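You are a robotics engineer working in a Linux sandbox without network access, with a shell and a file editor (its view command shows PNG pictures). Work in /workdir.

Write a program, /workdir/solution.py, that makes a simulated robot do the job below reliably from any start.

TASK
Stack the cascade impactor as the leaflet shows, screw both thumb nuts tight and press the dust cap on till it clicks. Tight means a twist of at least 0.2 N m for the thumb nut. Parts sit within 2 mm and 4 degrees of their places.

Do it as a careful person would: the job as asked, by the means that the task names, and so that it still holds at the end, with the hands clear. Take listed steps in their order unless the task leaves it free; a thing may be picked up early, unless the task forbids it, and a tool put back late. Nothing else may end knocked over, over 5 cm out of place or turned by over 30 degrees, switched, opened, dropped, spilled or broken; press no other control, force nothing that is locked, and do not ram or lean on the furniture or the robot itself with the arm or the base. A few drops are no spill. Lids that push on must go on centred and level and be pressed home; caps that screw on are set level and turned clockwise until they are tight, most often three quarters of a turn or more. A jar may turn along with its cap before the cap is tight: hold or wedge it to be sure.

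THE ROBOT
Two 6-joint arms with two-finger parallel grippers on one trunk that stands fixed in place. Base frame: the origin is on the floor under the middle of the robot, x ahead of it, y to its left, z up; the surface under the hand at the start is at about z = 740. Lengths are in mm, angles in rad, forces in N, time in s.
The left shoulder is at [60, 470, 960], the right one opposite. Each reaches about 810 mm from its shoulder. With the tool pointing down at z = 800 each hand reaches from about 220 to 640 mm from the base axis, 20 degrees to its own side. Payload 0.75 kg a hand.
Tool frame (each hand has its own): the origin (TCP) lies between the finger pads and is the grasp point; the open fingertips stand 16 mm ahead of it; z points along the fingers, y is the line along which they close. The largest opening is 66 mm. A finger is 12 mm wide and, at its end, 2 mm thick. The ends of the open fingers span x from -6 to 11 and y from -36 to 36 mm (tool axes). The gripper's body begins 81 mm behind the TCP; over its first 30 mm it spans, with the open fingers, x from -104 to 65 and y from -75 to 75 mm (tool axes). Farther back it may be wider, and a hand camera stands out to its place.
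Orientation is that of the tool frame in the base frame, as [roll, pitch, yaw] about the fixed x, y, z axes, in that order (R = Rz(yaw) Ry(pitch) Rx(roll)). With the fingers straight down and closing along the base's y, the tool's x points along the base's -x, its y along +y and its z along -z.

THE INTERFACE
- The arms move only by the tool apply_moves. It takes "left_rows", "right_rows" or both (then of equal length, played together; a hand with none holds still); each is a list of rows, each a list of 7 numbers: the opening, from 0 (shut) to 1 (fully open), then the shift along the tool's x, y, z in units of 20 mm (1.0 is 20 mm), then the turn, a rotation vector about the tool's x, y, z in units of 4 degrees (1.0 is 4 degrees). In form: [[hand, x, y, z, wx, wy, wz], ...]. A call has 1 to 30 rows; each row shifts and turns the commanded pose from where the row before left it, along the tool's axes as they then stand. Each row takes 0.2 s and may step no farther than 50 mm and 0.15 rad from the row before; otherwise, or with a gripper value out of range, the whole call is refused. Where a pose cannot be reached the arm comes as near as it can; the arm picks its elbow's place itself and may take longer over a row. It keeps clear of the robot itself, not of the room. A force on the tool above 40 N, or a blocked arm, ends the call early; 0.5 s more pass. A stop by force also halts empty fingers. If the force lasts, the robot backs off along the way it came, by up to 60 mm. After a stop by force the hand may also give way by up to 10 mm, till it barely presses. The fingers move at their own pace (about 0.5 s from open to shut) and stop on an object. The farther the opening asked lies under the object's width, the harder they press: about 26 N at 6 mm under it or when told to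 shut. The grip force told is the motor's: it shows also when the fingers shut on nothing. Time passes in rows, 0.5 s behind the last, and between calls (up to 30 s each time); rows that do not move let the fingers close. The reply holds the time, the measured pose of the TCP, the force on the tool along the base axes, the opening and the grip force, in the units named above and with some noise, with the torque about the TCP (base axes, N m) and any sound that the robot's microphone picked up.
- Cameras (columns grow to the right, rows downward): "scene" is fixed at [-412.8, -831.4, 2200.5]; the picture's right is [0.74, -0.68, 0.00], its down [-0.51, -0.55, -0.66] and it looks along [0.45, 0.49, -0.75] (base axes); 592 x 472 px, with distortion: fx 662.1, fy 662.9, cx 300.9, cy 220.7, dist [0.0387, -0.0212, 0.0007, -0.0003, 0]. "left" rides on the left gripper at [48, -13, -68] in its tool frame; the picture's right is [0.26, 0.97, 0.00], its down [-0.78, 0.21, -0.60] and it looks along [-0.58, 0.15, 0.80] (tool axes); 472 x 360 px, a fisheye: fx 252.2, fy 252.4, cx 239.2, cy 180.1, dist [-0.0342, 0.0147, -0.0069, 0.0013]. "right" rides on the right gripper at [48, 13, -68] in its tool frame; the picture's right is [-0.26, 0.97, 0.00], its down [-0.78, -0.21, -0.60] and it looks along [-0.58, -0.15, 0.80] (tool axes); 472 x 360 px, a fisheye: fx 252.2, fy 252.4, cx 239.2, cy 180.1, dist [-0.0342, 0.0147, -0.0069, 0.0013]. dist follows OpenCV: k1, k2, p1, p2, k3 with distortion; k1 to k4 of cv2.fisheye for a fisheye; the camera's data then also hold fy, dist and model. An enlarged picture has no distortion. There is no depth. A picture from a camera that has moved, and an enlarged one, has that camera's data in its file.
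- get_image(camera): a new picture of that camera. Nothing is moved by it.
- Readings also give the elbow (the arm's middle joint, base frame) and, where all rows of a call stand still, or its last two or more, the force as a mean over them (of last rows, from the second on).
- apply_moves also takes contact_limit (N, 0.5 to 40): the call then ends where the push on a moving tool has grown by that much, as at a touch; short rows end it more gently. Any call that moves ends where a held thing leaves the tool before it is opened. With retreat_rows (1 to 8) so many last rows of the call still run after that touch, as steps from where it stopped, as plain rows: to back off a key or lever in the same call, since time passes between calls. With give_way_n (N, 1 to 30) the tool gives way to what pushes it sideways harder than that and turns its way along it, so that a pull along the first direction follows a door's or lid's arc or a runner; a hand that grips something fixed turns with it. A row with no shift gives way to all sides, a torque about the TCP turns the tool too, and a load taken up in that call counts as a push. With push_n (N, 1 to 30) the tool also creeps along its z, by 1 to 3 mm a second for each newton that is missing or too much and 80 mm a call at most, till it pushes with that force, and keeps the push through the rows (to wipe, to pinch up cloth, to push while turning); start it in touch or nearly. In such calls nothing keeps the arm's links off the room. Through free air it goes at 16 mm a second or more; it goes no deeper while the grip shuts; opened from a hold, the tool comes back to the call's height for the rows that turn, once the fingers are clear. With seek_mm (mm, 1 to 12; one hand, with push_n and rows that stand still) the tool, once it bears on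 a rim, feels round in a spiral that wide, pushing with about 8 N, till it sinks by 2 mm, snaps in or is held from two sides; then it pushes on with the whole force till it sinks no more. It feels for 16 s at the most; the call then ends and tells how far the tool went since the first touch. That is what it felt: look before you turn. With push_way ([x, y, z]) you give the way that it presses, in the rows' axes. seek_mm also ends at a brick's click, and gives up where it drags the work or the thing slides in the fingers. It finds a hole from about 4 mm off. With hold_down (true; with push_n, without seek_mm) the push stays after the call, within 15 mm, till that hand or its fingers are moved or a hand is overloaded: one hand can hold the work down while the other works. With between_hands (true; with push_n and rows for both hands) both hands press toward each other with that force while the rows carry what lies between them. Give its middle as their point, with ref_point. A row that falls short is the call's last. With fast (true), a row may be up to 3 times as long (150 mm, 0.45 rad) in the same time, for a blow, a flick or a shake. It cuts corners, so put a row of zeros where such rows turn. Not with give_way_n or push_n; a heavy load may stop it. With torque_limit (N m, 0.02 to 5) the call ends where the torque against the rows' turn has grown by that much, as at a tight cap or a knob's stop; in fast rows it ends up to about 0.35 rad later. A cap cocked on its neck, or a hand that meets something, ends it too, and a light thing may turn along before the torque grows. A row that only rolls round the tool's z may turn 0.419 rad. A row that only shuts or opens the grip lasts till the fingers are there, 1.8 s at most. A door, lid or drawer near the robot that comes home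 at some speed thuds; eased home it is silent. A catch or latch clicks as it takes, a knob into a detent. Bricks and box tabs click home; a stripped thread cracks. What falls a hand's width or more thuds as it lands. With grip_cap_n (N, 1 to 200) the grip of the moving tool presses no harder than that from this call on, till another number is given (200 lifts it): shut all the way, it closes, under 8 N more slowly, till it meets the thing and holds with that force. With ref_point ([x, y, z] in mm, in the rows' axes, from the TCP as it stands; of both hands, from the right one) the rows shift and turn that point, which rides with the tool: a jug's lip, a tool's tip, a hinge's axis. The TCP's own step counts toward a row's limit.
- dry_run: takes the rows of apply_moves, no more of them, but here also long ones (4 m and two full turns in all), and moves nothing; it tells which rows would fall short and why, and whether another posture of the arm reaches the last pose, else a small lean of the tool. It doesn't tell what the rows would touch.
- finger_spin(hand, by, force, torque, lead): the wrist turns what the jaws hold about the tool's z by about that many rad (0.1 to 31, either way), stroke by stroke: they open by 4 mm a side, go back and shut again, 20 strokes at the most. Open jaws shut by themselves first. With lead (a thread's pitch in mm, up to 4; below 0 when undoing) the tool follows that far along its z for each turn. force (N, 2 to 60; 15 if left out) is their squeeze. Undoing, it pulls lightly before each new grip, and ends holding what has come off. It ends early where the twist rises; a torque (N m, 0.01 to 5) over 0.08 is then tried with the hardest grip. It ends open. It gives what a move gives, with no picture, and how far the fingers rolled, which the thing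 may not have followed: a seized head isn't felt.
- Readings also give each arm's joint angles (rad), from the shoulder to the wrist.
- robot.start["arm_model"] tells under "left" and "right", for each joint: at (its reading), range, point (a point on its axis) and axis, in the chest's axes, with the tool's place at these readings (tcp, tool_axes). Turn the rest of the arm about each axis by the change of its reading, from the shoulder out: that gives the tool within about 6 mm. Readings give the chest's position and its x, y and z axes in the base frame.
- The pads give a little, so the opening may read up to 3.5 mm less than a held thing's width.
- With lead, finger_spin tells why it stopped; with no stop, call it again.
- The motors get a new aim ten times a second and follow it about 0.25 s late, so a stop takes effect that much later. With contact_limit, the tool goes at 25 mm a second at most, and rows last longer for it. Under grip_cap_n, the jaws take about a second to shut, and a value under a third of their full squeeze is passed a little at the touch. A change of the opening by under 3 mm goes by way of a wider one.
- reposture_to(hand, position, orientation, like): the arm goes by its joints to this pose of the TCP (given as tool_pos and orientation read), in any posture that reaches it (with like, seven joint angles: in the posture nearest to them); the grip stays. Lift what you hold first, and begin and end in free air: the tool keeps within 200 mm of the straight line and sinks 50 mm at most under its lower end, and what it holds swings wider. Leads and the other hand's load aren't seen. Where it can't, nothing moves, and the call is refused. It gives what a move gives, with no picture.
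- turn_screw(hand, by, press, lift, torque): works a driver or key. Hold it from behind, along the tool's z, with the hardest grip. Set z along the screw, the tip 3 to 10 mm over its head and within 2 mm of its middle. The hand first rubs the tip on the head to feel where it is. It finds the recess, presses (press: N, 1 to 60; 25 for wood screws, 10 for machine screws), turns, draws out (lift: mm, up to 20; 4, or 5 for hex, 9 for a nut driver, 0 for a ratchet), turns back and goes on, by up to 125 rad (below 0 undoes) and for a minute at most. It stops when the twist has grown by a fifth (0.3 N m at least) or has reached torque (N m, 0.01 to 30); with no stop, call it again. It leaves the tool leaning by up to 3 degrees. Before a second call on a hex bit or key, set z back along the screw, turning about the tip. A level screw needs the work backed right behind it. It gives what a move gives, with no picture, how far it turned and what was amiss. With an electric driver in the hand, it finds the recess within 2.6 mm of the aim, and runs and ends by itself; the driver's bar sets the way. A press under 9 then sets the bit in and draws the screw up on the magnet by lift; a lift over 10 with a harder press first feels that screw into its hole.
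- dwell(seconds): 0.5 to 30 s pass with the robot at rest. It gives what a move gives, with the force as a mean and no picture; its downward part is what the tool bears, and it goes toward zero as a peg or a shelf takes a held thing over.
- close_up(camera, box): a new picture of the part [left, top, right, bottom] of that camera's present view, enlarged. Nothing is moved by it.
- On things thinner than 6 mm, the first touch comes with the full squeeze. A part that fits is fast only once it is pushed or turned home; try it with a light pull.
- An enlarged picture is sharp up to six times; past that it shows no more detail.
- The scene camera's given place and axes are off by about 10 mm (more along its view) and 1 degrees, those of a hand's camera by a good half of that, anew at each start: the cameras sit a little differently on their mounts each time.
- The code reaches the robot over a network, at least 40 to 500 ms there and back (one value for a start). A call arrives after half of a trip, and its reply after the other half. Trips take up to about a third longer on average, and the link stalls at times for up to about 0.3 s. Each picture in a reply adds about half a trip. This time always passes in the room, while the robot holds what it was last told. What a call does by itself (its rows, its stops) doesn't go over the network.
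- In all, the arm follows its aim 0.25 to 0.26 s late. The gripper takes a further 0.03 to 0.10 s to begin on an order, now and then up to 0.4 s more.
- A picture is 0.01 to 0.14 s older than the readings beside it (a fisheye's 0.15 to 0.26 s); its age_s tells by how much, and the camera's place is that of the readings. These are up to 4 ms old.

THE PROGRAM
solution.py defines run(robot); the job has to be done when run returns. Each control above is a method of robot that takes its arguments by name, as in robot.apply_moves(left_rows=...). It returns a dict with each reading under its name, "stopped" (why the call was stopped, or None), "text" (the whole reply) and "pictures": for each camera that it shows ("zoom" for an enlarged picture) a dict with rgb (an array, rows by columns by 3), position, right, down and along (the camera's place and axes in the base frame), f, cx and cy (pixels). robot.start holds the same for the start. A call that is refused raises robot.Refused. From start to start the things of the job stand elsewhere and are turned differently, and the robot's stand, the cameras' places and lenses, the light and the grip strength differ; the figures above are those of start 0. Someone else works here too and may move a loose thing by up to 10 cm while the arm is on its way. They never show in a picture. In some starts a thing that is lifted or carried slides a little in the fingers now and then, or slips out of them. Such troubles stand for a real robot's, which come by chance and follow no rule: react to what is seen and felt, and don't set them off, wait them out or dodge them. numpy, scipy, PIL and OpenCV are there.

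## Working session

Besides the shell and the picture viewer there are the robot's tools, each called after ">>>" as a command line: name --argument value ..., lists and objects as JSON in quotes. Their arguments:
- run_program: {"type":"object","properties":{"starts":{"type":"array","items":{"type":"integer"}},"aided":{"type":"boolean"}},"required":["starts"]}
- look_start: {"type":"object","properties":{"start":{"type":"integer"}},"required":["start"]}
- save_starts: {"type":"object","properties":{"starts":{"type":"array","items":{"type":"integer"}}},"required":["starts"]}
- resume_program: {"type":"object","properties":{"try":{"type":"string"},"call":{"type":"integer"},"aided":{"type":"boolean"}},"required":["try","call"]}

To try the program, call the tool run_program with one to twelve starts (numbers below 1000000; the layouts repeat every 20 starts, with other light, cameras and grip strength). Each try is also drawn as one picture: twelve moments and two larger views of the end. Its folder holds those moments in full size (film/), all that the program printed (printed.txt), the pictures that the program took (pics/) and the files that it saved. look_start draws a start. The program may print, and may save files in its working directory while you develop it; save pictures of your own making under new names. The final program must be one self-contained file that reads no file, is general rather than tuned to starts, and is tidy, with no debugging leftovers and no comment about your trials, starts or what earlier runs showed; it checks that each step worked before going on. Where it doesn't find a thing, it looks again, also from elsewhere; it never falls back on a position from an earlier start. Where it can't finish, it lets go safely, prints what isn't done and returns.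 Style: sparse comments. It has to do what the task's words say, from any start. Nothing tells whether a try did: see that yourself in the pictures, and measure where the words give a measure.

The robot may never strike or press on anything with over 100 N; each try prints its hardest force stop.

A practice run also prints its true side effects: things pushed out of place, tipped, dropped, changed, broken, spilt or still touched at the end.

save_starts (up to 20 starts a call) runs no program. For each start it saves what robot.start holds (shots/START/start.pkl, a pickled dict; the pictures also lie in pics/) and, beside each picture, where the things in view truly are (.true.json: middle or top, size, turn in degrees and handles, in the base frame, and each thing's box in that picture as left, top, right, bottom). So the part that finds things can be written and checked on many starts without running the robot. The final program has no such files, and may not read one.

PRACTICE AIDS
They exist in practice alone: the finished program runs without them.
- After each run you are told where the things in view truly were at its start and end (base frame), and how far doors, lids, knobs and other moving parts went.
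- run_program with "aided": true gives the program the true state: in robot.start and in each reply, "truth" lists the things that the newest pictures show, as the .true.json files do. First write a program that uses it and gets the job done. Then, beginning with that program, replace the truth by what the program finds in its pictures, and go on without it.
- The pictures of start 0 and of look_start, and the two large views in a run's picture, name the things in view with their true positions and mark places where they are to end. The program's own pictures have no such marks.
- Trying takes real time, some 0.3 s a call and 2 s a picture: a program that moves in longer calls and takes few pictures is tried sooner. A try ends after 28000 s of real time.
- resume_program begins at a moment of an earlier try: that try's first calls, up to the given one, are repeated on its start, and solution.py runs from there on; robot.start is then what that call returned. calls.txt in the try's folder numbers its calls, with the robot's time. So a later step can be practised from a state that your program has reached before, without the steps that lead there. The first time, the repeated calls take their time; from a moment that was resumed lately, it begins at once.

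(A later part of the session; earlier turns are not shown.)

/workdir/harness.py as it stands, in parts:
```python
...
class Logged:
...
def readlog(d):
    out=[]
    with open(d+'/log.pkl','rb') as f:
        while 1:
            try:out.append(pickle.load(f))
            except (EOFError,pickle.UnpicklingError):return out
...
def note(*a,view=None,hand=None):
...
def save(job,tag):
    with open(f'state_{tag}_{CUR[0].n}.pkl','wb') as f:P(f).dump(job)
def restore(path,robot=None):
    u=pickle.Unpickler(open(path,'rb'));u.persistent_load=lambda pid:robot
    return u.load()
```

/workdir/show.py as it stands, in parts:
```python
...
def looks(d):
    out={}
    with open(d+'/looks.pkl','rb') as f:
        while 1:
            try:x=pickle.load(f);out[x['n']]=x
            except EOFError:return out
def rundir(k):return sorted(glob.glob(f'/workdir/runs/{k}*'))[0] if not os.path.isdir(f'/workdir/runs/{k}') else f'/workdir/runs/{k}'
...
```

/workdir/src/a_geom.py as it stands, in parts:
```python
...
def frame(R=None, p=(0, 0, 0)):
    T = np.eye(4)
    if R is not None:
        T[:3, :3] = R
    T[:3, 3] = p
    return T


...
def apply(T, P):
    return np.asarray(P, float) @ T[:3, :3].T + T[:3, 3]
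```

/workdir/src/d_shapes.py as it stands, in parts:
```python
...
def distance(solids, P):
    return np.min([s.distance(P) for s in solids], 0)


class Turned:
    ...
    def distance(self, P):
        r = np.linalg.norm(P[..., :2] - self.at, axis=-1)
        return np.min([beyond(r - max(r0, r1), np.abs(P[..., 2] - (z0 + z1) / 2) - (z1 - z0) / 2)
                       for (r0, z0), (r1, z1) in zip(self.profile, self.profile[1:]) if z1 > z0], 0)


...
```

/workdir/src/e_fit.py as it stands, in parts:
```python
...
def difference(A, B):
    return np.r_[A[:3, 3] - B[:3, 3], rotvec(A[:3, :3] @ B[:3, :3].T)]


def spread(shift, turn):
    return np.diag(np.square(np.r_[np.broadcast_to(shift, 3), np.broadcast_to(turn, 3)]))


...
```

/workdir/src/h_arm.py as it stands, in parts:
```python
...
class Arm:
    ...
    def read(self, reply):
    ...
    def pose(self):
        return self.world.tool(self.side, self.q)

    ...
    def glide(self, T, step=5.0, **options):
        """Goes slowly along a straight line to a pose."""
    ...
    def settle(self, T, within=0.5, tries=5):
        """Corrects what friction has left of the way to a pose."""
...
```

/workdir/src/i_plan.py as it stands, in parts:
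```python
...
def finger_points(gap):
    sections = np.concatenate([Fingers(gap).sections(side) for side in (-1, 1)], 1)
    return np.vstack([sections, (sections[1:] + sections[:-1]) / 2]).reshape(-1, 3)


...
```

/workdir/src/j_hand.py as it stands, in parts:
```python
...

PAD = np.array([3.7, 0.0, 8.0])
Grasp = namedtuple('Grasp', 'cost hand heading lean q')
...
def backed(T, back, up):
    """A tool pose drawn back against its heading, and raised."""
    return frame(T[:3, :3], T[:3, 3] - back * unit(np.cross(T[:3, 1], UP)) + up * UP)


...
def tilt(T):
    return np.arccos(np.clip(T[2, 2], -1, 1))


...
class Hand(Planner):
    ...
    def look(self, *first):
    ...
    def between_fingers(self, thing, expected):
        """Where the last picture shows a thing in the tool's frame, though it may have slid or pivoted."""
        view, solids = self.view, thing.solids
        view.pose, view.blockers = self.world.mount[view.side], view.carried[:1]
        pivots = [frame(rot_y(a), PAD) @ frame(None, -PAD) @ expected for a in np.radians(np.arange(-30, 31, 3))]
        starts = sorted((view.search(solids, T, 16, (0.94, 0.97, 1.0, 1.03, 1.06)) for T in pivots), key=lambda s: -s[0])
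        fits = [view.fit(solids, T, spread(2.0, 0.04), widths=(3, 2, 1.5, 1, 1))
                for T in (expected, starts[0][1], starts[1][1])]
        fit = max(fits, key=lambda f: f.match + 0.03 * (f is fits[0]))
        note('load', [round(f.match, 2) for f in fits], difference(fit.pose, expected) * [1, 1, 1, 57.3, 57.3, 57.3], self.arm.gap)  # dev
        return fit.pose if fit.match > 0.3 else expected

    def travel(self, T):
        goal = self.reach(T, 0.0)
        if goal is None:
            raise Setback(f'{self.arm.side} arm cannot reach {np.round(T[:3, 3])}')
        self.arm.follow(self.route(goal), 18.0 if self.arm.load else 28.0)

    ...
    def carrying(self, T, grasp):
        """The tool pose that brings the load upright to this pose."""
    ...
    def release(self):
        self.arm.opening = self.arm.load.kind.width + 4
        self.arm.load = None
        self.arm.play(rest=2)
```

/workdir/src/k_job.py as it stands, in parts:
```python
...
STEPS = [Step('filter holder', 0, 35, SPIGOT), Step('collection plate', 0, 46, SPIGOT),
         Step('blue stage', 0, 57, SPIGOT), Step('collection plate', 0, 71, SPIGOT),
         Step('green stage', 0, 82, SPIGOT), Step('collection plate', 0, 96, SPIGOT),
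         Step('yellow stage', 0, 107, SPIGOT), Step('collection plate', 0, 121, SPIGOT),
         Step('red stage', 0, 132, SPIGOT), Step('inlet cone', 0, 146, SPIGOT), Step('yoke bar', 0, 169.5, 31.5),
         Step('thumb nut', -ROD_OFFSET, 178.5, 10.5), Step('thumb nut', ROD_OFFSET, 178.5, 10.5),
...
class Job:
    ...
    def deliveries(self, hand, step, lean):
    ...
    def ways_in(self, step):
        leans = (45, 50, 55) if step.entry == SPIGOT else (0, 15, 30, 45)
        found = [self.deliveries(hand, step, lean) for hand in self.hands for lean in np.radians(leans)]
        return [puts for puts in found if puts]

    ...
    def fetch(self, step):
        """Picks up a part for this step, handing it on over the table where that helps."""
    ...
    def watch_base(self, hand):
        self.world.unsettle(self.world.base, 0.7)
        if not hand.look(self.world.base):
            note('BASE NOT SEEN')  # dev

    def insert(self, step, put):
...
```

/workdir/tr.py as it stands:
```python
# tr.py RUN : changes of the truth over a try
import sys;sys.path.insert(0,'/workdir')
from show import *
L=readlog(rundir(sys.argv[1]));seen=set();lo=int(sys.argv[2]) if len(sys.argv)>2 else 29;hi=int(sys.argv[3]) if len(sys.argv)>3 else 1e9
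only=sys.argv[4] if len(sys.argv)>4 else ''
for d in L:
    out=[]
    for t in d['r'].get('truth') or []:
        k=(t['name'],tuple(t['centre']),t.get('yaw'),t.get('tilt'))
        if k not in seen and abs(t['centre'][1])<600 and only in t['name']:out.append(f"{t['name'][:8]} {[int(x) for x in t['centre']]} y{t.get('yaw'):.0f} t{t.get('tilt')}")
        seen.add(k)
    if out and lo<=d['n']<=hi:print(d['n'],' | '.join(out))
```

>>> run_program --starts '[9,8]' --aided true

```text
start 9: the program ran to its end; ended at 623 s after 324 calls; force stops 0; side effects: none; picture: runs/012_start9/film.png
truly, at the start (base frame, mm): impactor base middle [403.0, -23.0, 834.0], turned 99.0 degrees; filter holder middle [418.0, -409.0, 748.0], turned -99.0 degrees; collection plate middle [301.0, -298.0, 748.0], turned -72.0 degrees; jet stage middle [505.0, 287.0, 749.0], turned -154.0 degrees; collection plate middle [450.0, 178.0, 748.0], turned 16.0 degrees; jet stage middle [307.0, -205.0, 749.0], turned -166.0 degrees; collection plate middle [395.0, 99.0, 748.0], turned -94.0 degrees; jet stage middle [377.0, 266.0, 749.0], turned -59.0 degrees; collection plate middle [281.0, 32.0, 748.0], turned -119.0 degrees; jet stage middle [387.0, -221.0, 749.0], turned 3.0 degrees; inlet cone middle [471.0, -196.0, 767.0], turned 5.0 degrees; yoke bar middle [288.0, -85.0, 744.0], turned -122.0 degrees; thumb nut middle [387.0, -322.0, 747.0], turned 166.0 degrees; thumb nut middle [463.0, -268.0, 747.0], turned 116.0 degrees; dust cap middle [436.0, -140.0, 748.0], turned -169.0 degrees; leaflet middle [583.0, -30.0, 888.0], turned -90.0 degrees
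truly, at the end (base frame, mm): impactor base middle [401.0, -22.0, 834.0], turned 97.0 degrees; filter holder middle [401.0, -22.0, 783.0], turned -2.0 degrees; collection plate middle [401.0, -21.0, 843.0], turned 16.0 degrees; jet stage middle [401.0, -21.0, 806.0], turned 174.0 degrees; collection plate middle [402.0, -22.0, 794.0], turned 2.0 degrees; jet stage middle [401.0, -21.0, 831.0], turned -77.0 degrees; collection plate middle [401.0, -21.0, 819.0], turned -86.0 degrees; jet stage middle [402.0, -22.0, 856.0], turned -112.0 degrees; collection plate middle [402.0, -22.0, 868.0], turned -132.0 degrees; jet stage middle [402.0, -22.0, 881.0], turned 40.0 degrees; inlet cone middle [402.0, -22.0, 913.0], turned 26.0 degrees; yoke bar middle [401.0, -22.0, 913.0], turned -83.0 degrees; thumb nut middle [387.0, -322.0, 747.0], turned 166.0 degrees; thumb nut middle [463.0, -268.0, 747.0], turned 116.0 degrees; dust cap middle [436.0, -140.0, 748.0], turned -169.0 degrees; leaflet middle [583.0, -30.0, 888.0], turned -90.0 degrees

start 8: the program ran to its end; ended at 696 s after 362 calls; force stops 0; side effects: none; picture: runs/012_start8/film.png
truly, at the start (base frame, mm): impactor base middle [415.0, -28.0, 834.0], turned 101.0 degrees; filter holder middle [582.0, -263.0, 748.0], turned -49.0 degrees; collection plate middle [482.0, -192.0, 748.0], turned -89.0 degrees; jet stage middle [554.0, 347.0, 749.0], turned -34.0 degrees; collection plate middle [457.0, 369.0, 748.0], turned 92.0 degrees; jet stage middle [328.0, -238.0, 749.0], turned 82.0 degrees; collection plate middle [368.0, 131.0, 748.0], turned 20.0 degrees; jet stage middle [333.0, 300.0, 749.0], turned -100.0 degrees; collection plate middle [284.0, 121.0,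 748.0], turned 151.0 degrees; jet stage middle [409.0, -191.0, 749.0], turned 157.0 degrees; inlet cone middle [482.0, 193.0, 767.0], turned -89.0 degrees; yoke bar middle [302.0, 2.0, 744.0], turned -106.0 degrees; thumb nut middle [253.0, -321.0, 747.0], turned -164.0 degrees; thumb nut middle [335.0, -144.0, 747.0], turned 68.0 degrees; dust cap middle [457.0, -386.0, 748.0], turned 154.0 degrees; leaflet middle [583.0, 20.0, 888.0], turned -90.0 degrees
truly, at the end (base frame, mm): impactor base middle [414.0, -30.0, 834.0], turned 103.0 degrees; filter holder middle [415.0, -31.0, 783.0], turned -45.0 degrees; collection plate middle [414.0, -30.0, 843.0], turned -93.0 degrees; jet stage middle [414.0, -30.0, 806.0], turned -39.0 degrees; collection plate middle [414.0, -30.0, 794.0], turned 38.0 degrees; jet stage middle [414.0, -29.0, 831.0], turned 157.0 degrees; collection plate middle [414.0, -29.0, 819.0], turned -4.0 degrees; jet stage middle [414.0, -30.0, 856.0], turned -154.0 degrees; collection plate middle [413.0, -30.0, 868.0], turned 116.0 degrees; jet stage middle [413.0, -30.0, 881.0], turned 173.0 degrees; inlet cone middle [412.0, -30.0, 913.0], turned -117.0 degrees; yoke bar middle [496.0, -17.0, 744.0], turned -99.0 degrees; thumb nut middle [253.0, -321.0, 747.0], turned -164.0 degrees; thumb nut middle [335.0, -144.0, 747.0], turned 68.0 degrees; dust cap middle [457.0, -386.0, 748.0], turned 154.0 degrees; leaflet middle [583.0, 20.0, 888.0], turned -90.0 degrees
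```

```bash
cd /workdir; ls runs/012_start9/*.pkl runs/012_start8/state_1*; grep -E "==|above|down|seat|BASE" runs/012_start9/out.txt; echo; grep -E "above|down|seat|BASE" runs/012_start8/out.txt | head -32; tail -28 runs/012_start8/out.txt; python tr.py 012_start8 325 400
```

```text
runs/012_start8/state_10_333.pkl
runs/012_start8/state_11_362.pkl
runs/012_start8/state_1_57.pkl
runs/012_start9/log.pkl
runs/012_start9/looks.pkl
runs/012_start9/state_0_28.pkl
runs/012_start9/state_10_296.pkl
runs/012_start9/state_11_324.pkl
runs/012_start9/state_1_53.pkl
runs/012_start9/state_2_78.pkl
runs/012_start9/state_3_103.pkl
runs/012_start9/state_4_127.pkl
runs/012_start9/state_5_154.pkl
runs/012_start9/state_6_179.pkl
runs/012_start9/state_7_204.pkl
runs/012_start9/state_8_243.pkl
runs/012_start9/state_9_272.pkl
28 == filter holder right [6.2 0.6 4.2] [-90.    9.3  55.    3.4]
47 above [-0.1  0.3  6.8  5.3  0.8 -0.4] [ 1.3  1.2 -1.3]
49 down [ 0.2 -0.3  0.5 -4.7 -1.1 -2.2] [-0.5 -1.8  0.8]
51 seat [-0.3  0.   0.1] [-0.1 -0.2]
55 == collection plate left [6.2 1.1 4.1] [20.   9.  55.   1.8]
72 above [ 0.2 -0.3  7.1 -3.7 -2.1  0.6] [0.1 1.7 0.2]
74 down [ 0.9 -0.7  2.4 -2.7 -8.6  1.6] [ 0.9 -1.5 -1.2]
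76 seat [-0.5 -0.4  0. ] [0.1 0.3]
78 == blue stage left [5.2 0.5 3.6] [40.   9.6 55.   1.2]
97 above [ 0.   0.4  5.9 -3.3 -5.7  0.5] [ 0.8 -1.1 -0.4]
99 down [ 1.3 -0.9  1.5 -7.4 -9.8 -1.9] [ 0.5 -3.4 -1.2]
101 seat [-0.4 -0.8 -0. ] [-0.   0.3]
103 == collection plate left [6.9 1.4 4. ] [ 0.   9.9 55.   3.8]
121 above [-0.2  0.2  6.1 -5.6  3.  -4.6] [-0.4  3.3 -0.4]
123 down [-0.2 -0.3  1.5 -5.7  1.5 -4.2] [-1.   6.   0.8]
125 seat [-0.5 -0.2 -0.4] [0.1 0.2]
129 == green stage right [6.9 1.2 3.7] [-80.   10.2  55.    6.5]
148 above [ 0.3  0.2  5.5 10.  -0.7  1.8] [-0.5 -1.2 -1.8]
150 down [ -0.1  -0.1  -0.1 -10.5  -4.9   5.1] [-1.  -2.   0.2]
152 seat [-0.4  0.1 -0.2] [0.8 0.3]
154 == collection plate right [6.4 0.6 4.1] [-80.    9.7  55.    6.6]
173 above [ 1.4  0.2  6.8 -3.2 -1.9 -3.9] [ 0.2  0.8 -0.7]
175 down [-0.2  1.3  0.3 -8.2 -2.7  1.8] [ 0.   2.3 -2. ]
177 seat [ 0.8 -0.2 -0.5] [0.3 0.3]
181 == yellow stage left [5.  0.4 3.6] [60.   9.2 55.   2.5]
198 above [-0.4  0.1  7.6 -2.2 -3.9 -1.9] [ 0.5 -1.6 -1.2]
200 down [-0.  -0.2  1.2  5.8  0.1 -5.6] [-1.4  0.8 -0.4]
202 seat [ 0.1 -0.  -0.1] [-0.5  0.2]
204 == collection plate left [0.5 0.  0. ] [-60.  -30.    0.    0.6]
220 == collection plate left [5.9 0.9 4.3] [50.   9.  50.   1.8]
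237 above [-0.  -0.   6.9 -0.8 -3.3  0.2] [ 0.7 -1.1 -0.8]
239 down [ 0.1  0.4 -0.4  3.1 -4.8 -2.1] [-0.2  2.3  0.8]
241 seat [-0.4  0.1 -0.3] [ 0.  -0.6]
245 == red stage right [4.4 0.5 3.1] [-30.    9.   55.    3.1]
266 above [ 0.1 -0.   6.9  7.2  3.  -3.2] [0.5 1.6 0.2]
268 down [-0.3 -1.4 -0.4 20.6 -3.3 -2.5] [-1.  -0.6 -0.5]
270 seat [-1.  -0.3 -0.3] [-0.9  0.4]
272 == inlet cone right [5.  0.8 3.6] [-20.    2.6  45.    0.4]
290 above [-0.1  0.1  7.1  1.2  3.  -2.7] [-0.5 -0.9 -1.4]
292 down [ 0.7 -0.2  1.2 -0.2 -3.3 -0.6] [ 1.6  1.2 -1.1]
294 seat [-1.3 -0.6 -0.3] [ 0.6 -0.2]
297 == yoke bar left [4.1 0.3 3.2] [238.4 277.   15.    0.9]
318 above [  0.4  -0.7  32.5  -3.6 -11.7 -11.7] [ 5.5 -6.3  0.8]
320 down [ -0.9   0.9   8.  -61.9 -12.4  -5.5] [-6.5  8.7 -1.6]
322 seat [ 0.5  0.4 -0.4] [ 0.  -1.1]

51 above [-0.3 -1.8  5.2 -3.  -6.7  0.6] [ 0.2 -1.5 -1.2]
53 down [-0.   0.3  1.  -6.3 -5.6 -1.6] [0.2 0.8 0.2]
55 seat [0.1 0.2 0.3] [ 0.  -0.1]
82 above [-0.   0.3  7.6 -2.7 -0.  -0.1] [ 0.6 -0.2 -0.9]
84 down [ 1.  -1.9  3.6 -6.6 -4.5  2.8] [ 1.2 -1.8  1.2]
86 seat [0.6 0.3 0.2] [0.1 0.2]
108 above [  0.1   0.8   5.  -10.7  -6.1  -3. ] [ 0.   0.  -1.1]
110 down [ 0.2 -1.4  0.2  1.9  4.6 -3. ] [ 3.2 -8.6 -0.7]
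112 seat [-1.2  0.1  0.1] [0.5 0.1]
136 above [ 0.2 -0.2  7.5 -5.1 -0.6  0. ] [-1.1  2.8 -0.4]
138 down [ 0.2  0.1  0.9 -1.4 -6.7 -0.7] [-1.4  4.1  1.3]
140 seat [-0.1 -0.4 -0.6] [0.3 0.7]
162 above [-0.7 -0.2  5.8 -1.8  0.8  0.6] [-0.2  1.5 -0.6]
164 down [-0.1  0.5  0.8 -9.4 -7.1  1.9] [ 0.1 -0.9  2.2]
166 seat [ 0.2  0.1 -0.3] [-0.3 -0.9]
202 above [ 0.1 -0.   7.  -3.4 -3.   3.7] [ 1.4  3.2 -1.6]
204 down [-0.2 -0.8  0.2  7.6  5.5  1.7] [-0.2  1.4 -0.5]
206 seat [ 0.1  0.2 -0.1] [0.3 0.5]
229 above [-0.1  0.2  6.   0.8  3.4 -3.1] [-1.7  3.8 -0.3]
231 down [ 0.3 -0.4 -0.  -0.6  0.1 -3.4] [ 0.5 -0.6 -0.6]
233 seat [-0.3 -0.1  0. ] [ 0.4 -0.2]
271 above [-0.  -0.2  6.9 -1.   1.2 -1.5] [-1.1  5.5 -1.1]
273 down [ 0.4 -0.8  0.2 -3.1 -3.5 -2.9] [ 0.3 -0.7 -0.4]
275 seat [-1.1 -0.1 -0.4] [0.4 0.3]
293 BASE NOT SEEN
299 above [-0.4 -0.   6.2 -1.1 -1.5  3.3] [-0.1 -0.8 -0.1]
301 down [ 0.1 -0.7  1.6  1.6 -3.3  1.8] [ 0.6 -0.5 -0.3]
303 seat [ 0.6  0.  -1.2] [0.5 0.2]
327 above [ 0.6 -0.3  6.7 -4.9  5.9 -1.4] [ 0.7  0.3 -0.9]
329 down [-0.2  0.3  0.4  2.4  0.4 -4.5] [ 0.1  2.2 -0.7]
331 BASE NOT SEEN
331 seat [-2.6  1.8  0. ] [ 0.  -0.4]
331 load [np.float64(0.41), np.float64(0.67), np.float64(0.61)] [ 0.9 -2.8 -1.2  0.   0.4 -0.1] 54.4
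331 seat [-2.6  1.8  0. ] [ 0.  -0.4]
333 look left [] 1 [ 0.1  0.4  0.2 -8.6  2.5  0.1]
335 == yoke bar right [4.5 0.4 2.9] [ 74.5 100.7  15.    2.1]
337 look right [] 2 [ 0.3  0.6  0.6  1.1 -1.8 -3. ]
339 look right [] 1 [ 0.3  0.  -0.3 -0.6  0.   0.6]
342 at grip [ 0.3 -0.4 -0.6 -0.2 -1.7 -2.6]
345 load [np.float64(0.85), np.float64(0.85), np.float64(0.84)] [-0.2  0.  -0.3 -0.6 -0.1  0.1] 25.4
345 look right [] 1 [-0.  -0.   0.4 -1.  -0.1 -0.5]
347 load [np.float64(0.84), np.float64(0.84), np.float64(0.85)] [-0.1  0.   0.1  0.   0.   0. ] 25.4
347 look right ['base'] 0 [ 0.  -0.2 -0.2 -0.3  0.4  1.3]
347 BASE NOT SEEN
349 load [np.float64(0.87), np.float64(0.87), np.float64(0.87)] [ 0.  -0.   0.   0.2  0.  -0. ] 25.4
349 look right ['base'] 0 [ 0. -0. -0. -0.  0.  0.]
349 BASE NOT SEEN
356 load [np.float64(0.86), np.float64(0.86), np.float64(0.84)] [ 0.   0.  -0.  -0.1  0.   0. ] 25.4
356 look right ['base'] 0 [ 0. -0. -0. -0.  0.  0.]
356 BASE NOT SEEN
356 above [-0.1  0.2 32.4  3.6 -0.4  3.7] [-2.7 -2.7 -1.3]
358 load [np.float64(0.86), np.float64(0.86), np.float64(0.86)] [ 0.2  0.1 -0.9 -1.7  4.2  0.5] 25.4
358 look right ['base'] 0 [ 0. -0. -0. -0.  0.  0.]
358 BASE NOT SEEN
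358 down [  3.9   6.7  31.6 -18.3 -18.4 -15.1] [-1.2 -1.8 19.5]
360 look right [] 1 [-0.1  0.1 -0.1  1.8  4.9 -0.3]
360 load [np.float64(0.2), np.float64(0.43), np.float64(0.42)] [ 5.1 -3.   1.4  0.1  5.9  0.7] 30.4
360 seat [-4.5 -3.  -2.7] [ 5.8 -0.2]
362 look right ['base'] 0 [-0.  -0.   0.  -0.1 -0.3  0. ]
362 BASE NOT SEEN
325 inlet co [415, -30, 921] y-115 t0
326 inlet co [414, -29, 920] y-115 t0
328 jet stag [413, -28, 881] y172 t0 | inlet co [413, -29, 913] y-115 t0
330 impactor [414, -30, 834] y103 t0 | collecti [414, -30, 843] y-93 t0 | collecti [414, -30, 794] y38 t0 | jet stag [414, -30, 831] y157 t0 | collecti [414, -29, 819] y-4 t0 | jet stag [413, -31, 856] y-154 t0 | collecti [413, -31, 868] y116 t0 | jet stag [413, -31, 881] y173 t0 | inlet co [413, -32, 913] y-115 t0
332 inlet co [412, -31, 913] y-116 t0
343 yoke bar [302, 2, 745] y-106 t0
344 yoke bar [303, 4, 782] y-106 t0
346 yoke bar [414, -30, 964] y-77 t1
348 yoke bar [416, -31, 956] y-78 t1
350 yoke bar [415, -29, 954] y-78 t1
351 yoke bar [415, -30, 953] y-78 t1
352 yoke bar [414, -31, 951] y-77 t1
353 yoke bar [415, -30, 945] y-78 t1
354 yoke bar [416, -29, 950] y-78 t1
355 yoke bar [414, -31, 946] y-78 t0
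357 filter h [415, -31, 783] y-45 t1 | collecti [415, -29, 844] y-93 t1 | jet stag [415, -29, 807] y-39 t1 | collecti [415, -30, 794] y38 t1 | jet stag [414, -29, 831] y157 t1 | collecti [415, -28, 819] y-4 t1 | jet stag [414, -29, 856] y-154 t1 | collecti [414, -28, 869] y116 t1 | jet stag [414, -28, 881] y173 t1 | inlet co [414, -28, 913] y-116 t1 | yoke bar [418, -24, 945] y-78 t2
359 jet stag [414, -30, 856] y-154 t0 | collecti [413, -30, 868] y116 t0 | jet stag [413, -30, 881] y173 t0 | inlet co [412, -30, 913] y-117 t0 | yoke bar [427, -28, 921] y-76 t96
361 yoke bar [496, -17, 744] y-99 t0
```

View /workdir/runs/012_start9/film.png

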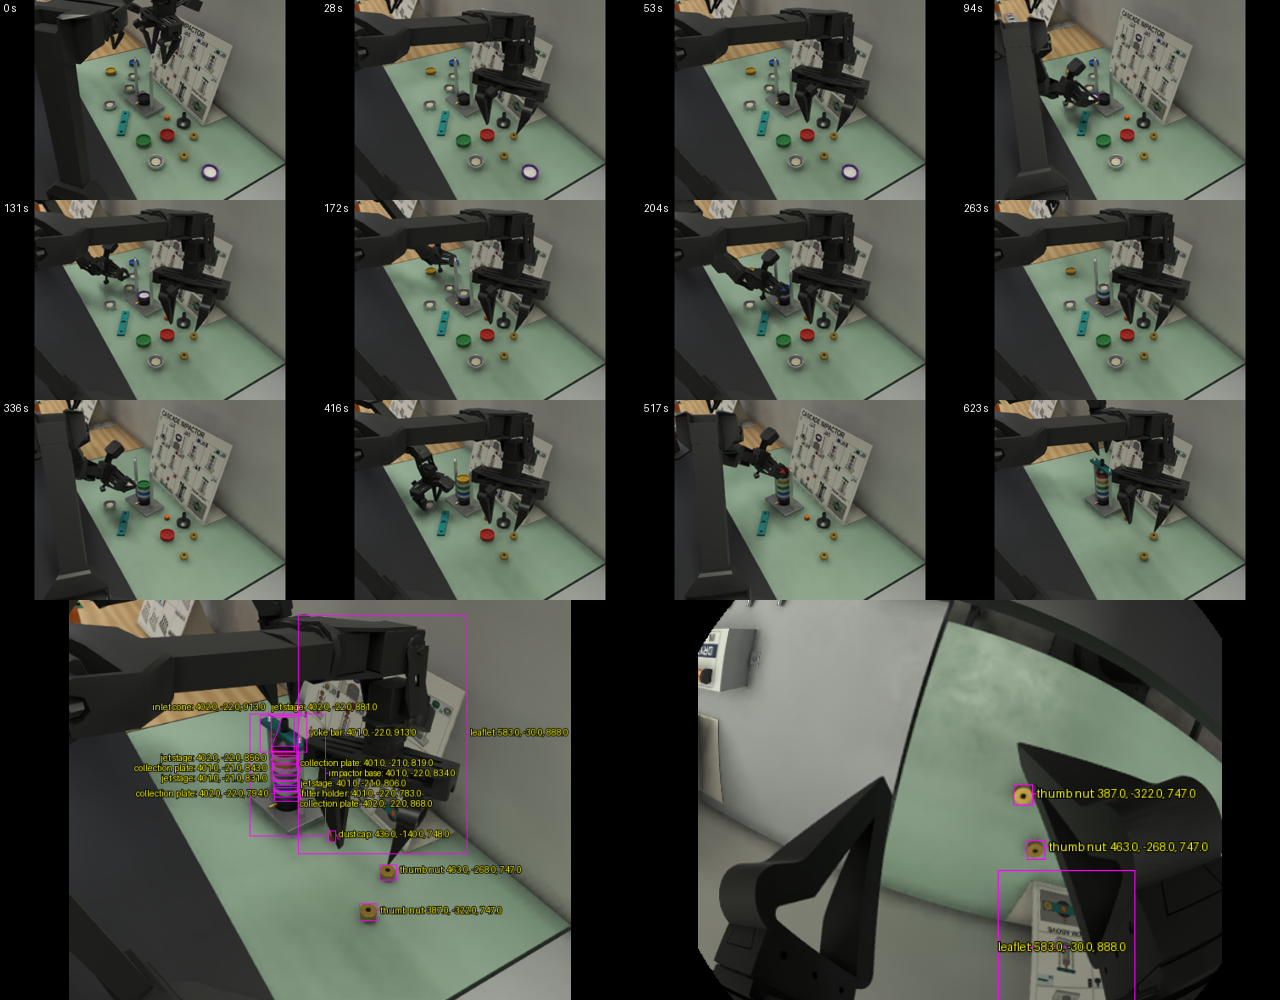

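```bash
cd /workdir && export OMP_NUM_THREADS=1 && python show.py 012_start8 293 331 347 356 -c 2 -s 1.5
```

```text
(no output)
```

View /workdir/tmp/a.png

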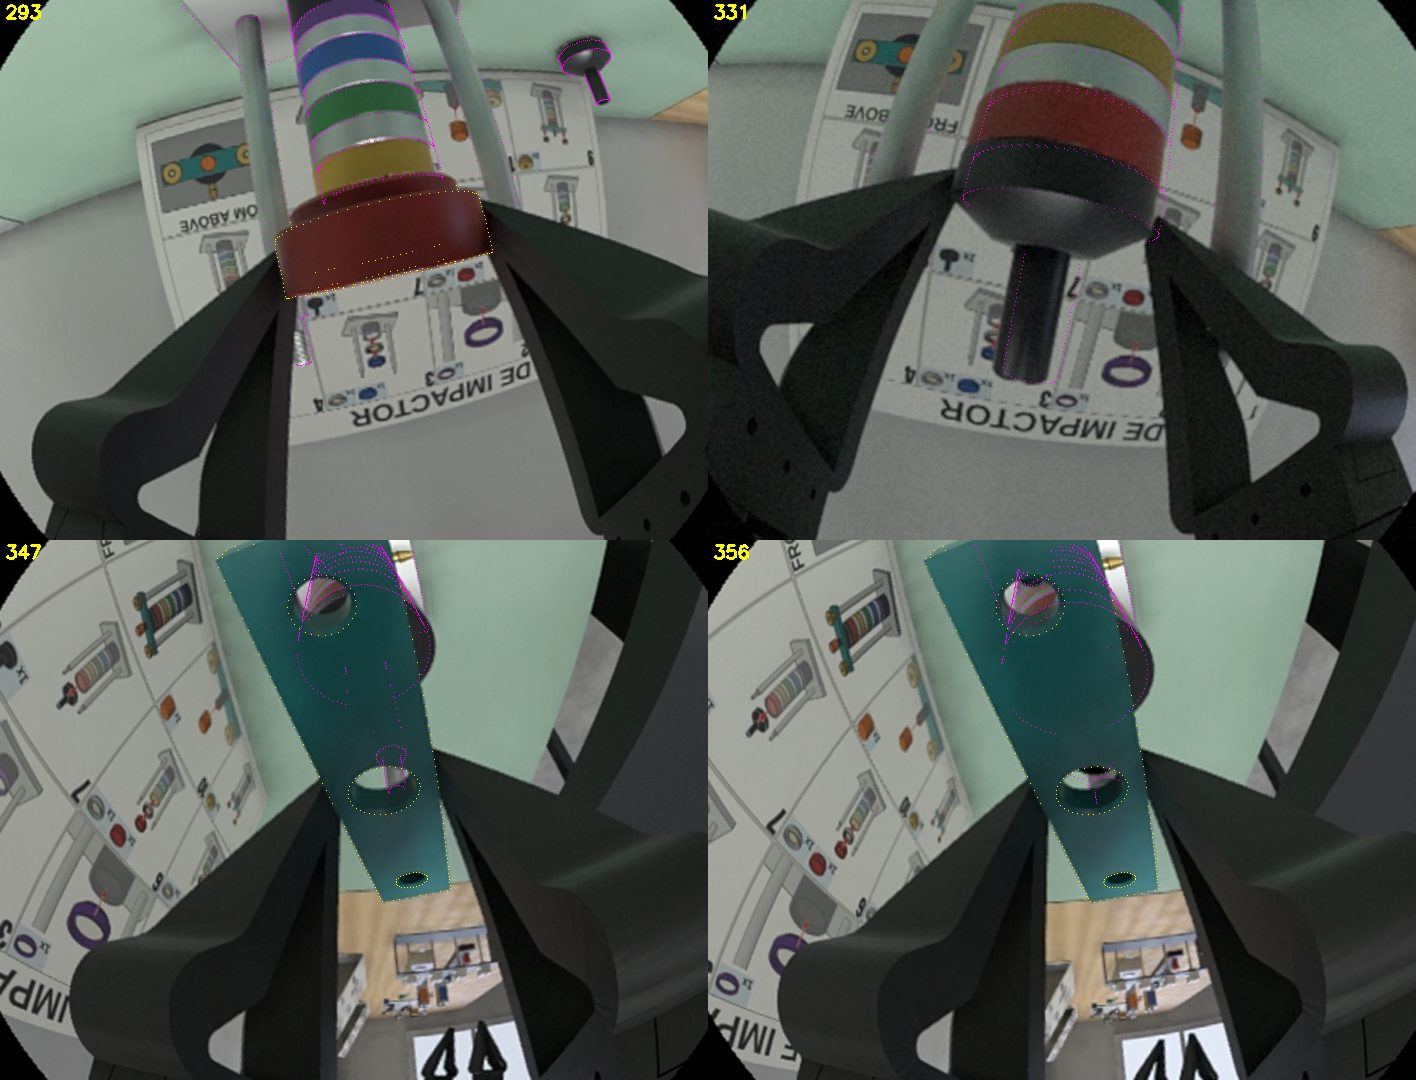

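```bash
cd /workdir
export OMP_NUM_THREADS=1; cat > tmp/rel.py <<'E'
import sys;sys.path.insert(0,'/workdir')
from show import *
for r in sys.argv[1:]:
    d=rundir(r);K=looks(d);L=readlog(d);lines=open(d+'/out.txt').read().split('\n')
    for i,l in enumerate(lines):
        if ' down ' in l:
            n=int(l.split()[0]);k=K[n];T=k['pose']@inv(k['mount']);B=dict(k['things'])['base'];side=k['side']
            P=finger_points(54.4);P=np.vstack([P,(P+P[np.arange(len(P))^2])/2,(P+P[np.arange(len(P))^1])/2])
            c=[distance(RODS,apply(inv(B)@T,P[P[:,1]*s>0])).min() for s in(-1,1)]
            ld=[x for x in lines[i:i+5] if ' load ' in x][0].split('] [')[1]
            a,b=L[n-1]['r'],L[n+1]['r']
            mv=T[:3,:3].T@(np.array(b[side+'_tool_pos'])-a[side+'_tool_pos'])
            print(n,side[0],'lean %.0f skew %.0f'%(180-np.degrees(tilt(T)),np.degrees(np.arcsin(T[:3,1]@B[:3,1]))),np.round(c,1),'thing',ld[:15],'tool',mv.round(1),'Fy %.1f %.1f'%(T[:3,1]@a[side+'_ft_force'],T[:3,1]@b[side+'_ft_force']),b[side+'_finger_gap'],a[side+'_finger_force'])
E
python tmp/rel.py 012_start8 012_start9; python -c "
from harness import *
L=readlog('runs/012_start8');print(L[330]['r']['text'][:900]);print(L[361]['r']['text'][:400]);print(L[361]['r'].keys())"
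```

```text
53 r lean 54 skew -0 [3.9 3. ] thing -0.2  0.1 -0.3  tool [ 0.1  0.  -0. ] Fy 0.7 1.4 53.8 29.7
84 l lean 55 skew -0 [1.3 4.9] thing  0.   0.6 -0.4  tool [ 0.3  0.1 -0. ] Fy -2.0 -3.7 53.8 28.9
110 l lean 55 skew -1 [2.3 4.2] thing -0.1 -1.2 -0.1  tool [ 0.1  0.5 -0. ] Fy -9.1 0.1 53.6 28.9
138 l lean 50 skew -1 [2.3 1.4] thing  0.3 -0.   0.7  tool [ 1.4 -0.4 -1.4] Fy 4.3 2.8 53.5 29.2
164 r lean 53 skew 1 [2.6 2.4] thing  0.3  0.2  0.   tool [-0.3  1.  -0.7] Fy -0.9 2.7 53.6 28.5
204 r lean 53 skew 0 [3.  4.7] thing  0.3  0.1 -0.1  tool [-0.   0.7 -1. ] Fy 1.4 -0.9 53.5 27.7
231 l lean 55 skew -1 [3.2 2.8] thing -0.1 -0.3  0.1  tool [-0.   0.  -0.1] Fy -0.7 -2.7 54.2 28.3
273 l lean 50 skew -1 [2.6 2.4] thing  0.3 -1.1  0.3  tool [ 0.4 -0.2 -0.9] Fy -0.7 0.3 54.2 27.4
301 r lean 53 skew -0 [2.9 4.4] thing  1.   0.6  0.7  tool [ 1.2  2.2 -1.5] Fy -0.6 0.3 53.8 28.6
329 l lean 50 skew -6 [7.  2.6] thing  0.9 -2.8 -1.2  tool [-0.1 -1.1 -0.8] Fy 2.2 -0.8 54.4 27.3
358 r lean 18 skew 87 [48.1 40.3] thing  5.1 -3.   1.4  tool [10.3  2.9 18.8] Fy 0.5 -1.0 30.4 32.3
49 r lean 56 skew 0 [3.4 4. ] thing -0.1 -0.3 -0.1  tool [ 0.   0.3 -0.2] Fy -1.7 -1.1 53.6 28.3
74 l lean 55 skew -0 [2.7 3.6] thing -0.3 -0.5  0.3  tool [ 0.9  0.6 -0. ] Fy -1.6 1.4 54.0 29.0
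99 l lean 55 skew -1 [2.2 2.8] thing -0.4 -0.4  0.7  tool [ 1.1  0.3 -0.4] Fy -3.4 -1.3 54.1 27.5
123 l lean 55 skew -1 [4.  3.9] thing  0.2 -0.5  0.4  tool [ 0.   0.1 -0.2] Fy 6.1 -0.4 54.0 29.2
150 r lean 55 skew 1 [2.3 3.9] thing  0.2 -0.4  0.1  tool [-0.2  1.3 -0.7] Fy -1.8 -0.2 53.8 30.0
175 r lean 55 skew 0 [4.3 2.4] thing  0.2  0.8  0.5  tool [ 0.1 -0.3 -0.1] Fy 2.3 0.8 54.3 28.6
200 l lean 55 skew -1 [3.6 3. ] thing  0.1  0.1  0.1  tool [ 0.5 -0.6 -1. ] Fy 1.0 0.7 54.0 29.9
239 l lean 50 skew -1 [3.  1.7] thing  0.3 -0.4  0.1  tool [ 1.4 -1.4 -2.3] Fy 2.3 1.4 53.6 29.1
268 r lean 55 skew 2 [1.4 5.5] thing  0.  -1.   0.4  tool [-0.1  1.2 -0.6] Fy -0.4 0.2 53.8 28.6
292 r lean 45 skew -5 [5.  2.8] thing -0.3 -1.3  0.7  tool [-0.7 -0.9 -0.2] Fy 1.1 -2.5 54.3 28.5
320 l lean 16 skew -89 [44.  43.5] thing  0.5 -0.4  0.2  tool [-0.1  1.1  0.1] Fy -5.3 -1.2 30.4 32.5
time_s: 636.4
left_tool_pos: [410.5, -30.4, 908.5]
left_orientation: [3.094, 0.892, -3.138]
left_ft_force: [0.3, -0.8, -1.5]
left_mean force: [0.29, -0.22, -0.83]
left_ft_torque: [-0.05, -0.03, -0.08]
left_finger_gap: 54.4
left_finger_force: 0.0
left_joint angles: [1.204, 0.819, 0.0, 1.049, -0.948, 1.154, 1.585]
left_elbow: [152.9, 228.0, 1122.0]
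right_tool_pos: [301.8, -419.7, 1011.6]
right_orientation: [-3.14, -0.195, -2.539]
right_ft_force: [1.0, 0.3, -0.2]
right_mean force: [0.98, 0.07, -0.2]
right_ft_torque: [-0.03, -0.02, 0.0]
right_finger_gap: 53.8
right_finger_force: 0.0
right_joint angles: [0.26, -0.232, 0.0, 1.998, -0.068, 1.56, -0.335]
right_elbow: [49.2, -472.9, 1265.9]
left joints allow a turn about the tool's z of: [4.538, -1.396]
chest position: [-0.0, -0.1, 959.8]
chest axes: [[1.0, 0.0, 0.0], [0.0, 1.0, 0.0], [0.0, 0.0, 1.0]]
time_s: 695.8
left_tool_pos: [299.4, 420.6, 1008.6]
left_orientation: [3.138, -0.202, 2.551]
left_ft_force: [0.8, 0.6, 0.2]
left_ft_torque: [0.03, 0.02, -0.01]
left_finger_gap: 54.4
left_finger_force: 0.1
left_joint angles: [0.258, -0.234, 0.0, 2.011, -0.068, 1.557, -0.325]
left_elbow: [49.1, 473.1, 1266.0]
right_tool_pos: [414.4, -29.6, 961.8]
right_orientation: [-3.07, 0.267, -1.335]
right_ft_fo
dict_keys(['stopped', 'text', 'time_s', 'left_tool_pos', 'left_orientation', 'left_ft_force', 'left_ft_torque', 'left_finger_gap', 'left_finger_force', 'left_joint angles', 'left_elbow', 'right_tool_pos', 'right_orientation', 'right_ft_force', 'right_ft_torque', 'right_finger_gap', 'right_finger_force', 'right_joint angles', 'right_elbow', "right joints allow a turn about the tool's z of", 'chest position', 'chest axes', 'heard', 'truth', 'pictures'])
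```

```bash
cd /workdir && python - <<'E'
s=open('src/j_hand.py').read()
s=s.replace("PAD = np.array([3.7, 0.0, 8.0])","PAD = np.array([3.7, 0.0, 10.0])").replace("[round(f.match, 2) for f in fits]","[round(float(f.match), 2) for f in fits]")
open('src/j_hand.py','w').write(s)
s=open('src/k_job.py').read()
s=s.replace("(45, 50, 55)","(47, 52, 57)")
open('src/k_job.py','w').write(s)
E
cat > solution.py <<'E'
import sys,glob;sys.path[:0]=['/workdir/src','/workdir']
from harness import *
from k_job import *
def run(robot):
    robot=Logged(robot);job=restore(glob.glob('/workdir/runs/012_start9/state_11_*')[0],robot);W=job.world
    step=STEPS[11]
    job.ways_in=lambda step:[p for p in [job.deliveries(h,step,0.0) for h in job.hands] if p]
    put=job.fetch(step);del job.ways_in
    hand=put.hand;arm=hand.arm
    seat=job.seat(step)
    goal=lambda up:backed(hand.carrying(seat,put),0,up)
    hand.travel(goal(step.entry+14)@frame(None,(0,25*arm.outward,0)))
    job.watch_base(hand);seat=job.seat(step)
    v=hand.view;v.blockers=list(v.carried)+[(W.base.solids[4:],inv(v.pose)@W.pose(W.base))]
    f=v.fit(RODS[:1],W.pose(W.base),spread(1.5,0.003));note('rod',f.match,f.shown,difference(f.pose,W.pose(W.base)))
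    arm.glide(goal(step.entry+6));arm.glide(goal(step.entry+1.5));arm.settle(goal(step.entry+1.5),np.array([.5,.5,2]))
    miss=lambda:difference(arm.pose,goal(0))*[1,1,1,1e3,1e3,1e3]
    note('above',miss(),arm.force);arm.look()
    arm.glide(goal(step.entry-6),2.0);note('down',miss(),arm.force);arm.look()
    job.put,job.st=put,seat;save(job,'on')
    for k in range(6):
        r=robot.finger_spin(hand=arm.side,by=6.28 if k<2 else 20,force=15,torque=0.25,lead=1.25);arm.read(r)
        note('spin',miss(),r['stopped'],r.get('heard'),r['text'][-700:]);arm.look()
        if 'stop' in r['text'] and 'no stop' not in r['text']:break
E
```

```text
(no output)
```

>>> resume_program --try "012_start9" --call 324 --aided true

```text
start 9: the program ran to its end; ended at 759 s after 23 calls; force stops 0; side effects: ci yoke is still touched; ci nut1 is still touched; picture: runs/013_start9/film.png
truly, at the start (base frame, mm): impactor base middle [403.0, -23.0, 834.0], turned 99.0 degrees; filter holder middle [418.0, -409.0, 748.0], turned -99.0 degrees; collection plate middle [301.0, -298.0, 748.0], turned -72.0 degrees; jet stage middle [505.0, 287.0, 749.0], turned -154.0 degrees; collection plate middle [450.0, 178.0, 748.0], turned 16.0 degrees; jet stage middle [307.0, -205.0, 749.0], turned -166.0 degrees; collection plate middle [395.0, 99.0, 748.0], turned -94.0 degrees; jet stage middle [377.0, 266.0, 749.0], turned -59.0 degrees; collection plate middle [281.0, 32.0, 748.0], turned -119.0 degrees; jet stage middle [387.0, -221.0, 749.0], turned 3.0 degrees; inlet cone middle [471.0, -196.0, 767.0], turned 5.0 degrees; yoke bar middle [288.0, -85.0, 744.0], turned -122.0 degrees; thumb nut middle [387.0, -322.0, 747.0], turned 166.0 degrees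; thumb nut middle [463.0, -268.0, 747.0], turned 116.0 degrees; dust cap middle [436.0, -140.0, 748.0], turned -169.0 degrees; leaflet middle [583.0, -30.0, 888.0], turned -90.0 degrees
truly, at the end (base frame, mm): impactor base middle [402.0, -22.0, 834.0], turned 98.0 degrees; filter holder middle [403.0, -22.0, 783.0], turned -1.0 degrees; collection plate middle [403.0, -22.0, 843.0], turned 17.0 degrees; jet stage middle [403.0, -22.0, 806.0], turned 175.0 degrees; collection plate middle [403.0, -22.0, 794.0], turned 3.0 degrees; jet stage middle [403.0, -21.0, 831.0], turned -76.0 degrees; collection plate middle [403.0, -22.0, 819.0], turned -85.0 degrees; jet stage middle [403.0, -22.0, 856.0], turned -111.0 degrees; collection plate middle [403.0, -23.0, 868.0], turned -131.0 degrees; jet stage middle [403.0, -23.0, 881.0], turned 41.0 degrees; inlet cone middle [402.0, -22.0, 913.0], turned 28.0 degrees; yoke bar middle [403.0, -22.0, 913.0], turned -82.0 degrees; thumb nut middle [387.0, -322.0, 747.0], turned 166.0 degrees; thumb nut middle [409.0, -70.0, 931.0], turned 47.0 degrees; dust cap middle [436.0, -140.0, 748.0], turned -169.0 degrees; leaflet middle [583.0, -30.0, 888.0], turned -90.0 degrees
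```

```bash
cd /workdir && export OMP_NUM_THREADS=1; cat runs/013_start9/out.txt | tail -32; python tr.py 013 10 99 thumb; python -c "
from harness import *
L=readlog('runs/013_start9');print(L[22]['r']['text'][:700])"; python show.py 013 14 19 21 23 -c 2 -s 1.4
```

```text
right_orientation: [-3.133, 0.023, -2.59]
right_ft_force: [-3.9, -5.8, -1.0]
right_mean force: [-3.95, -4.7, -1.57]
right_ft_torque: [0.07, -0.15, 0.04]
right_finger_gap: 65.5
right_finger_force: 0.0
right_joint angles: [0.864, 0.639, 0.0, 1.038, -0.014, 1.445, 0.314]
right_elbow: [206.9, -298.0, 1165.2]
chest position: [0.0, -0.2, 960.0]
chest axes: [[1.0, 0.0, 0.0], [0.0, 1.0, 0.0], [0.0, 0.0, 1.0]]
fingers rolled: 6.283
strokes: 6
22 spin [   -1.3    -5.6    -5.2    23.5     9.1 -1119.2] the grip shut on nothing None 
left_ft_torque: [0.02, 0.03, 0.0]
left_finger_gap: 30.4
left_finger_force: 0.0
left_joint angles: [0.26, -0.239, 0.0, 2.007, -0.063, 1.559, -0.337]
left_elbow: [46.9, 473.0, 1266.0]
right_tool_pos: [407.6, -73.6, 932.1]
right_orientation: [3.136, 0.014, 2.692]
right_ft_force: [-3.7, -5.7, -1.4]
right_mean force: [-3.84, -5.42, -1.28]
right_ft_torque: [-0.13, 0.03, 0.03]
right_finger_gap: 29.3
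right_finger_force: 12.7
right_joint angles: [0.855, 0.642, 0.0, 1.038, -0.012, 1.452, 1.307]
right_elbow: [208.8, -298.2, 1164.9]
chest position: [0.0, -0.3, 960.0]
chest axes: [[1.0, 0.0, 0.0], [0.0, 1.0, 0.0001], [0.0, -0.0001, 1.0]]
fingers rolled: 2.269
strokes: 2
stopped: the grip shut on nothing
10 thumb nu [465, -268, 784] y116 t0
12 thumb nu [424, -92, 958] y173 t2
14 thumb nu [408, -70, 945] y174 t2
15 thumb nu [408, -69, 940] y174 t2
16 thumb nu [407, -69, 939] y173 t2
18 thumb nu [406, -69, 932] y173 t0
20 thumb nu [408, -70, 931] y176 t0
22 thumb nu [409, -70, 931] y47 t0
time_s: 759.0
left_tool_pos: [299.4, 419.7, 1011.1]
left_orientation: [-3.14, -0.194, 2.539]
left_ft_force: [-0.1, -0.6, 0.4]
left_mean force: [0.04, -0.03, 0.05]
left_ft_torque: [0.02, 0.03, 0.0]
left_finger_gap: 30.4
left_finger_force: 0.0
left_joint angles: [0.26, -0.239, 0.0, 2.007, -0.063, 1.559, -0.337]
left_elbow: [46.9, 473.0, 1266.0]
right_tool_pos: [407.6, -73.6, 932.1]
right_orientation: [3.136, 0.014, 2.692]
right_ft_force: [-3.7, -5.7, -1.4]
right_mean force: [-3.84, -5.42, -1.28]
right_ft_torque: [-0.13, 0.03, 0.03]
right_finger_gap: 29.3
right_finger_force: 12.7
right_joint angles: [0.855, 0.642, 0.0, 1.038, -0.012, 1.452, 1.307]
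right_elbow: [208.8, -298.2, 1164.9]
chest posiTraceback (most recent call last):
  File "/workdir/show.py", line 37, in <module>
    v=EdgeView(list(L[n]['r']['pictures'].values())[0]);it=[]
               ~~~~~~~~~~~~~~~~~~~~~~~~~~~~~~~~~~~~^^^
IndexError: list index out of range
```

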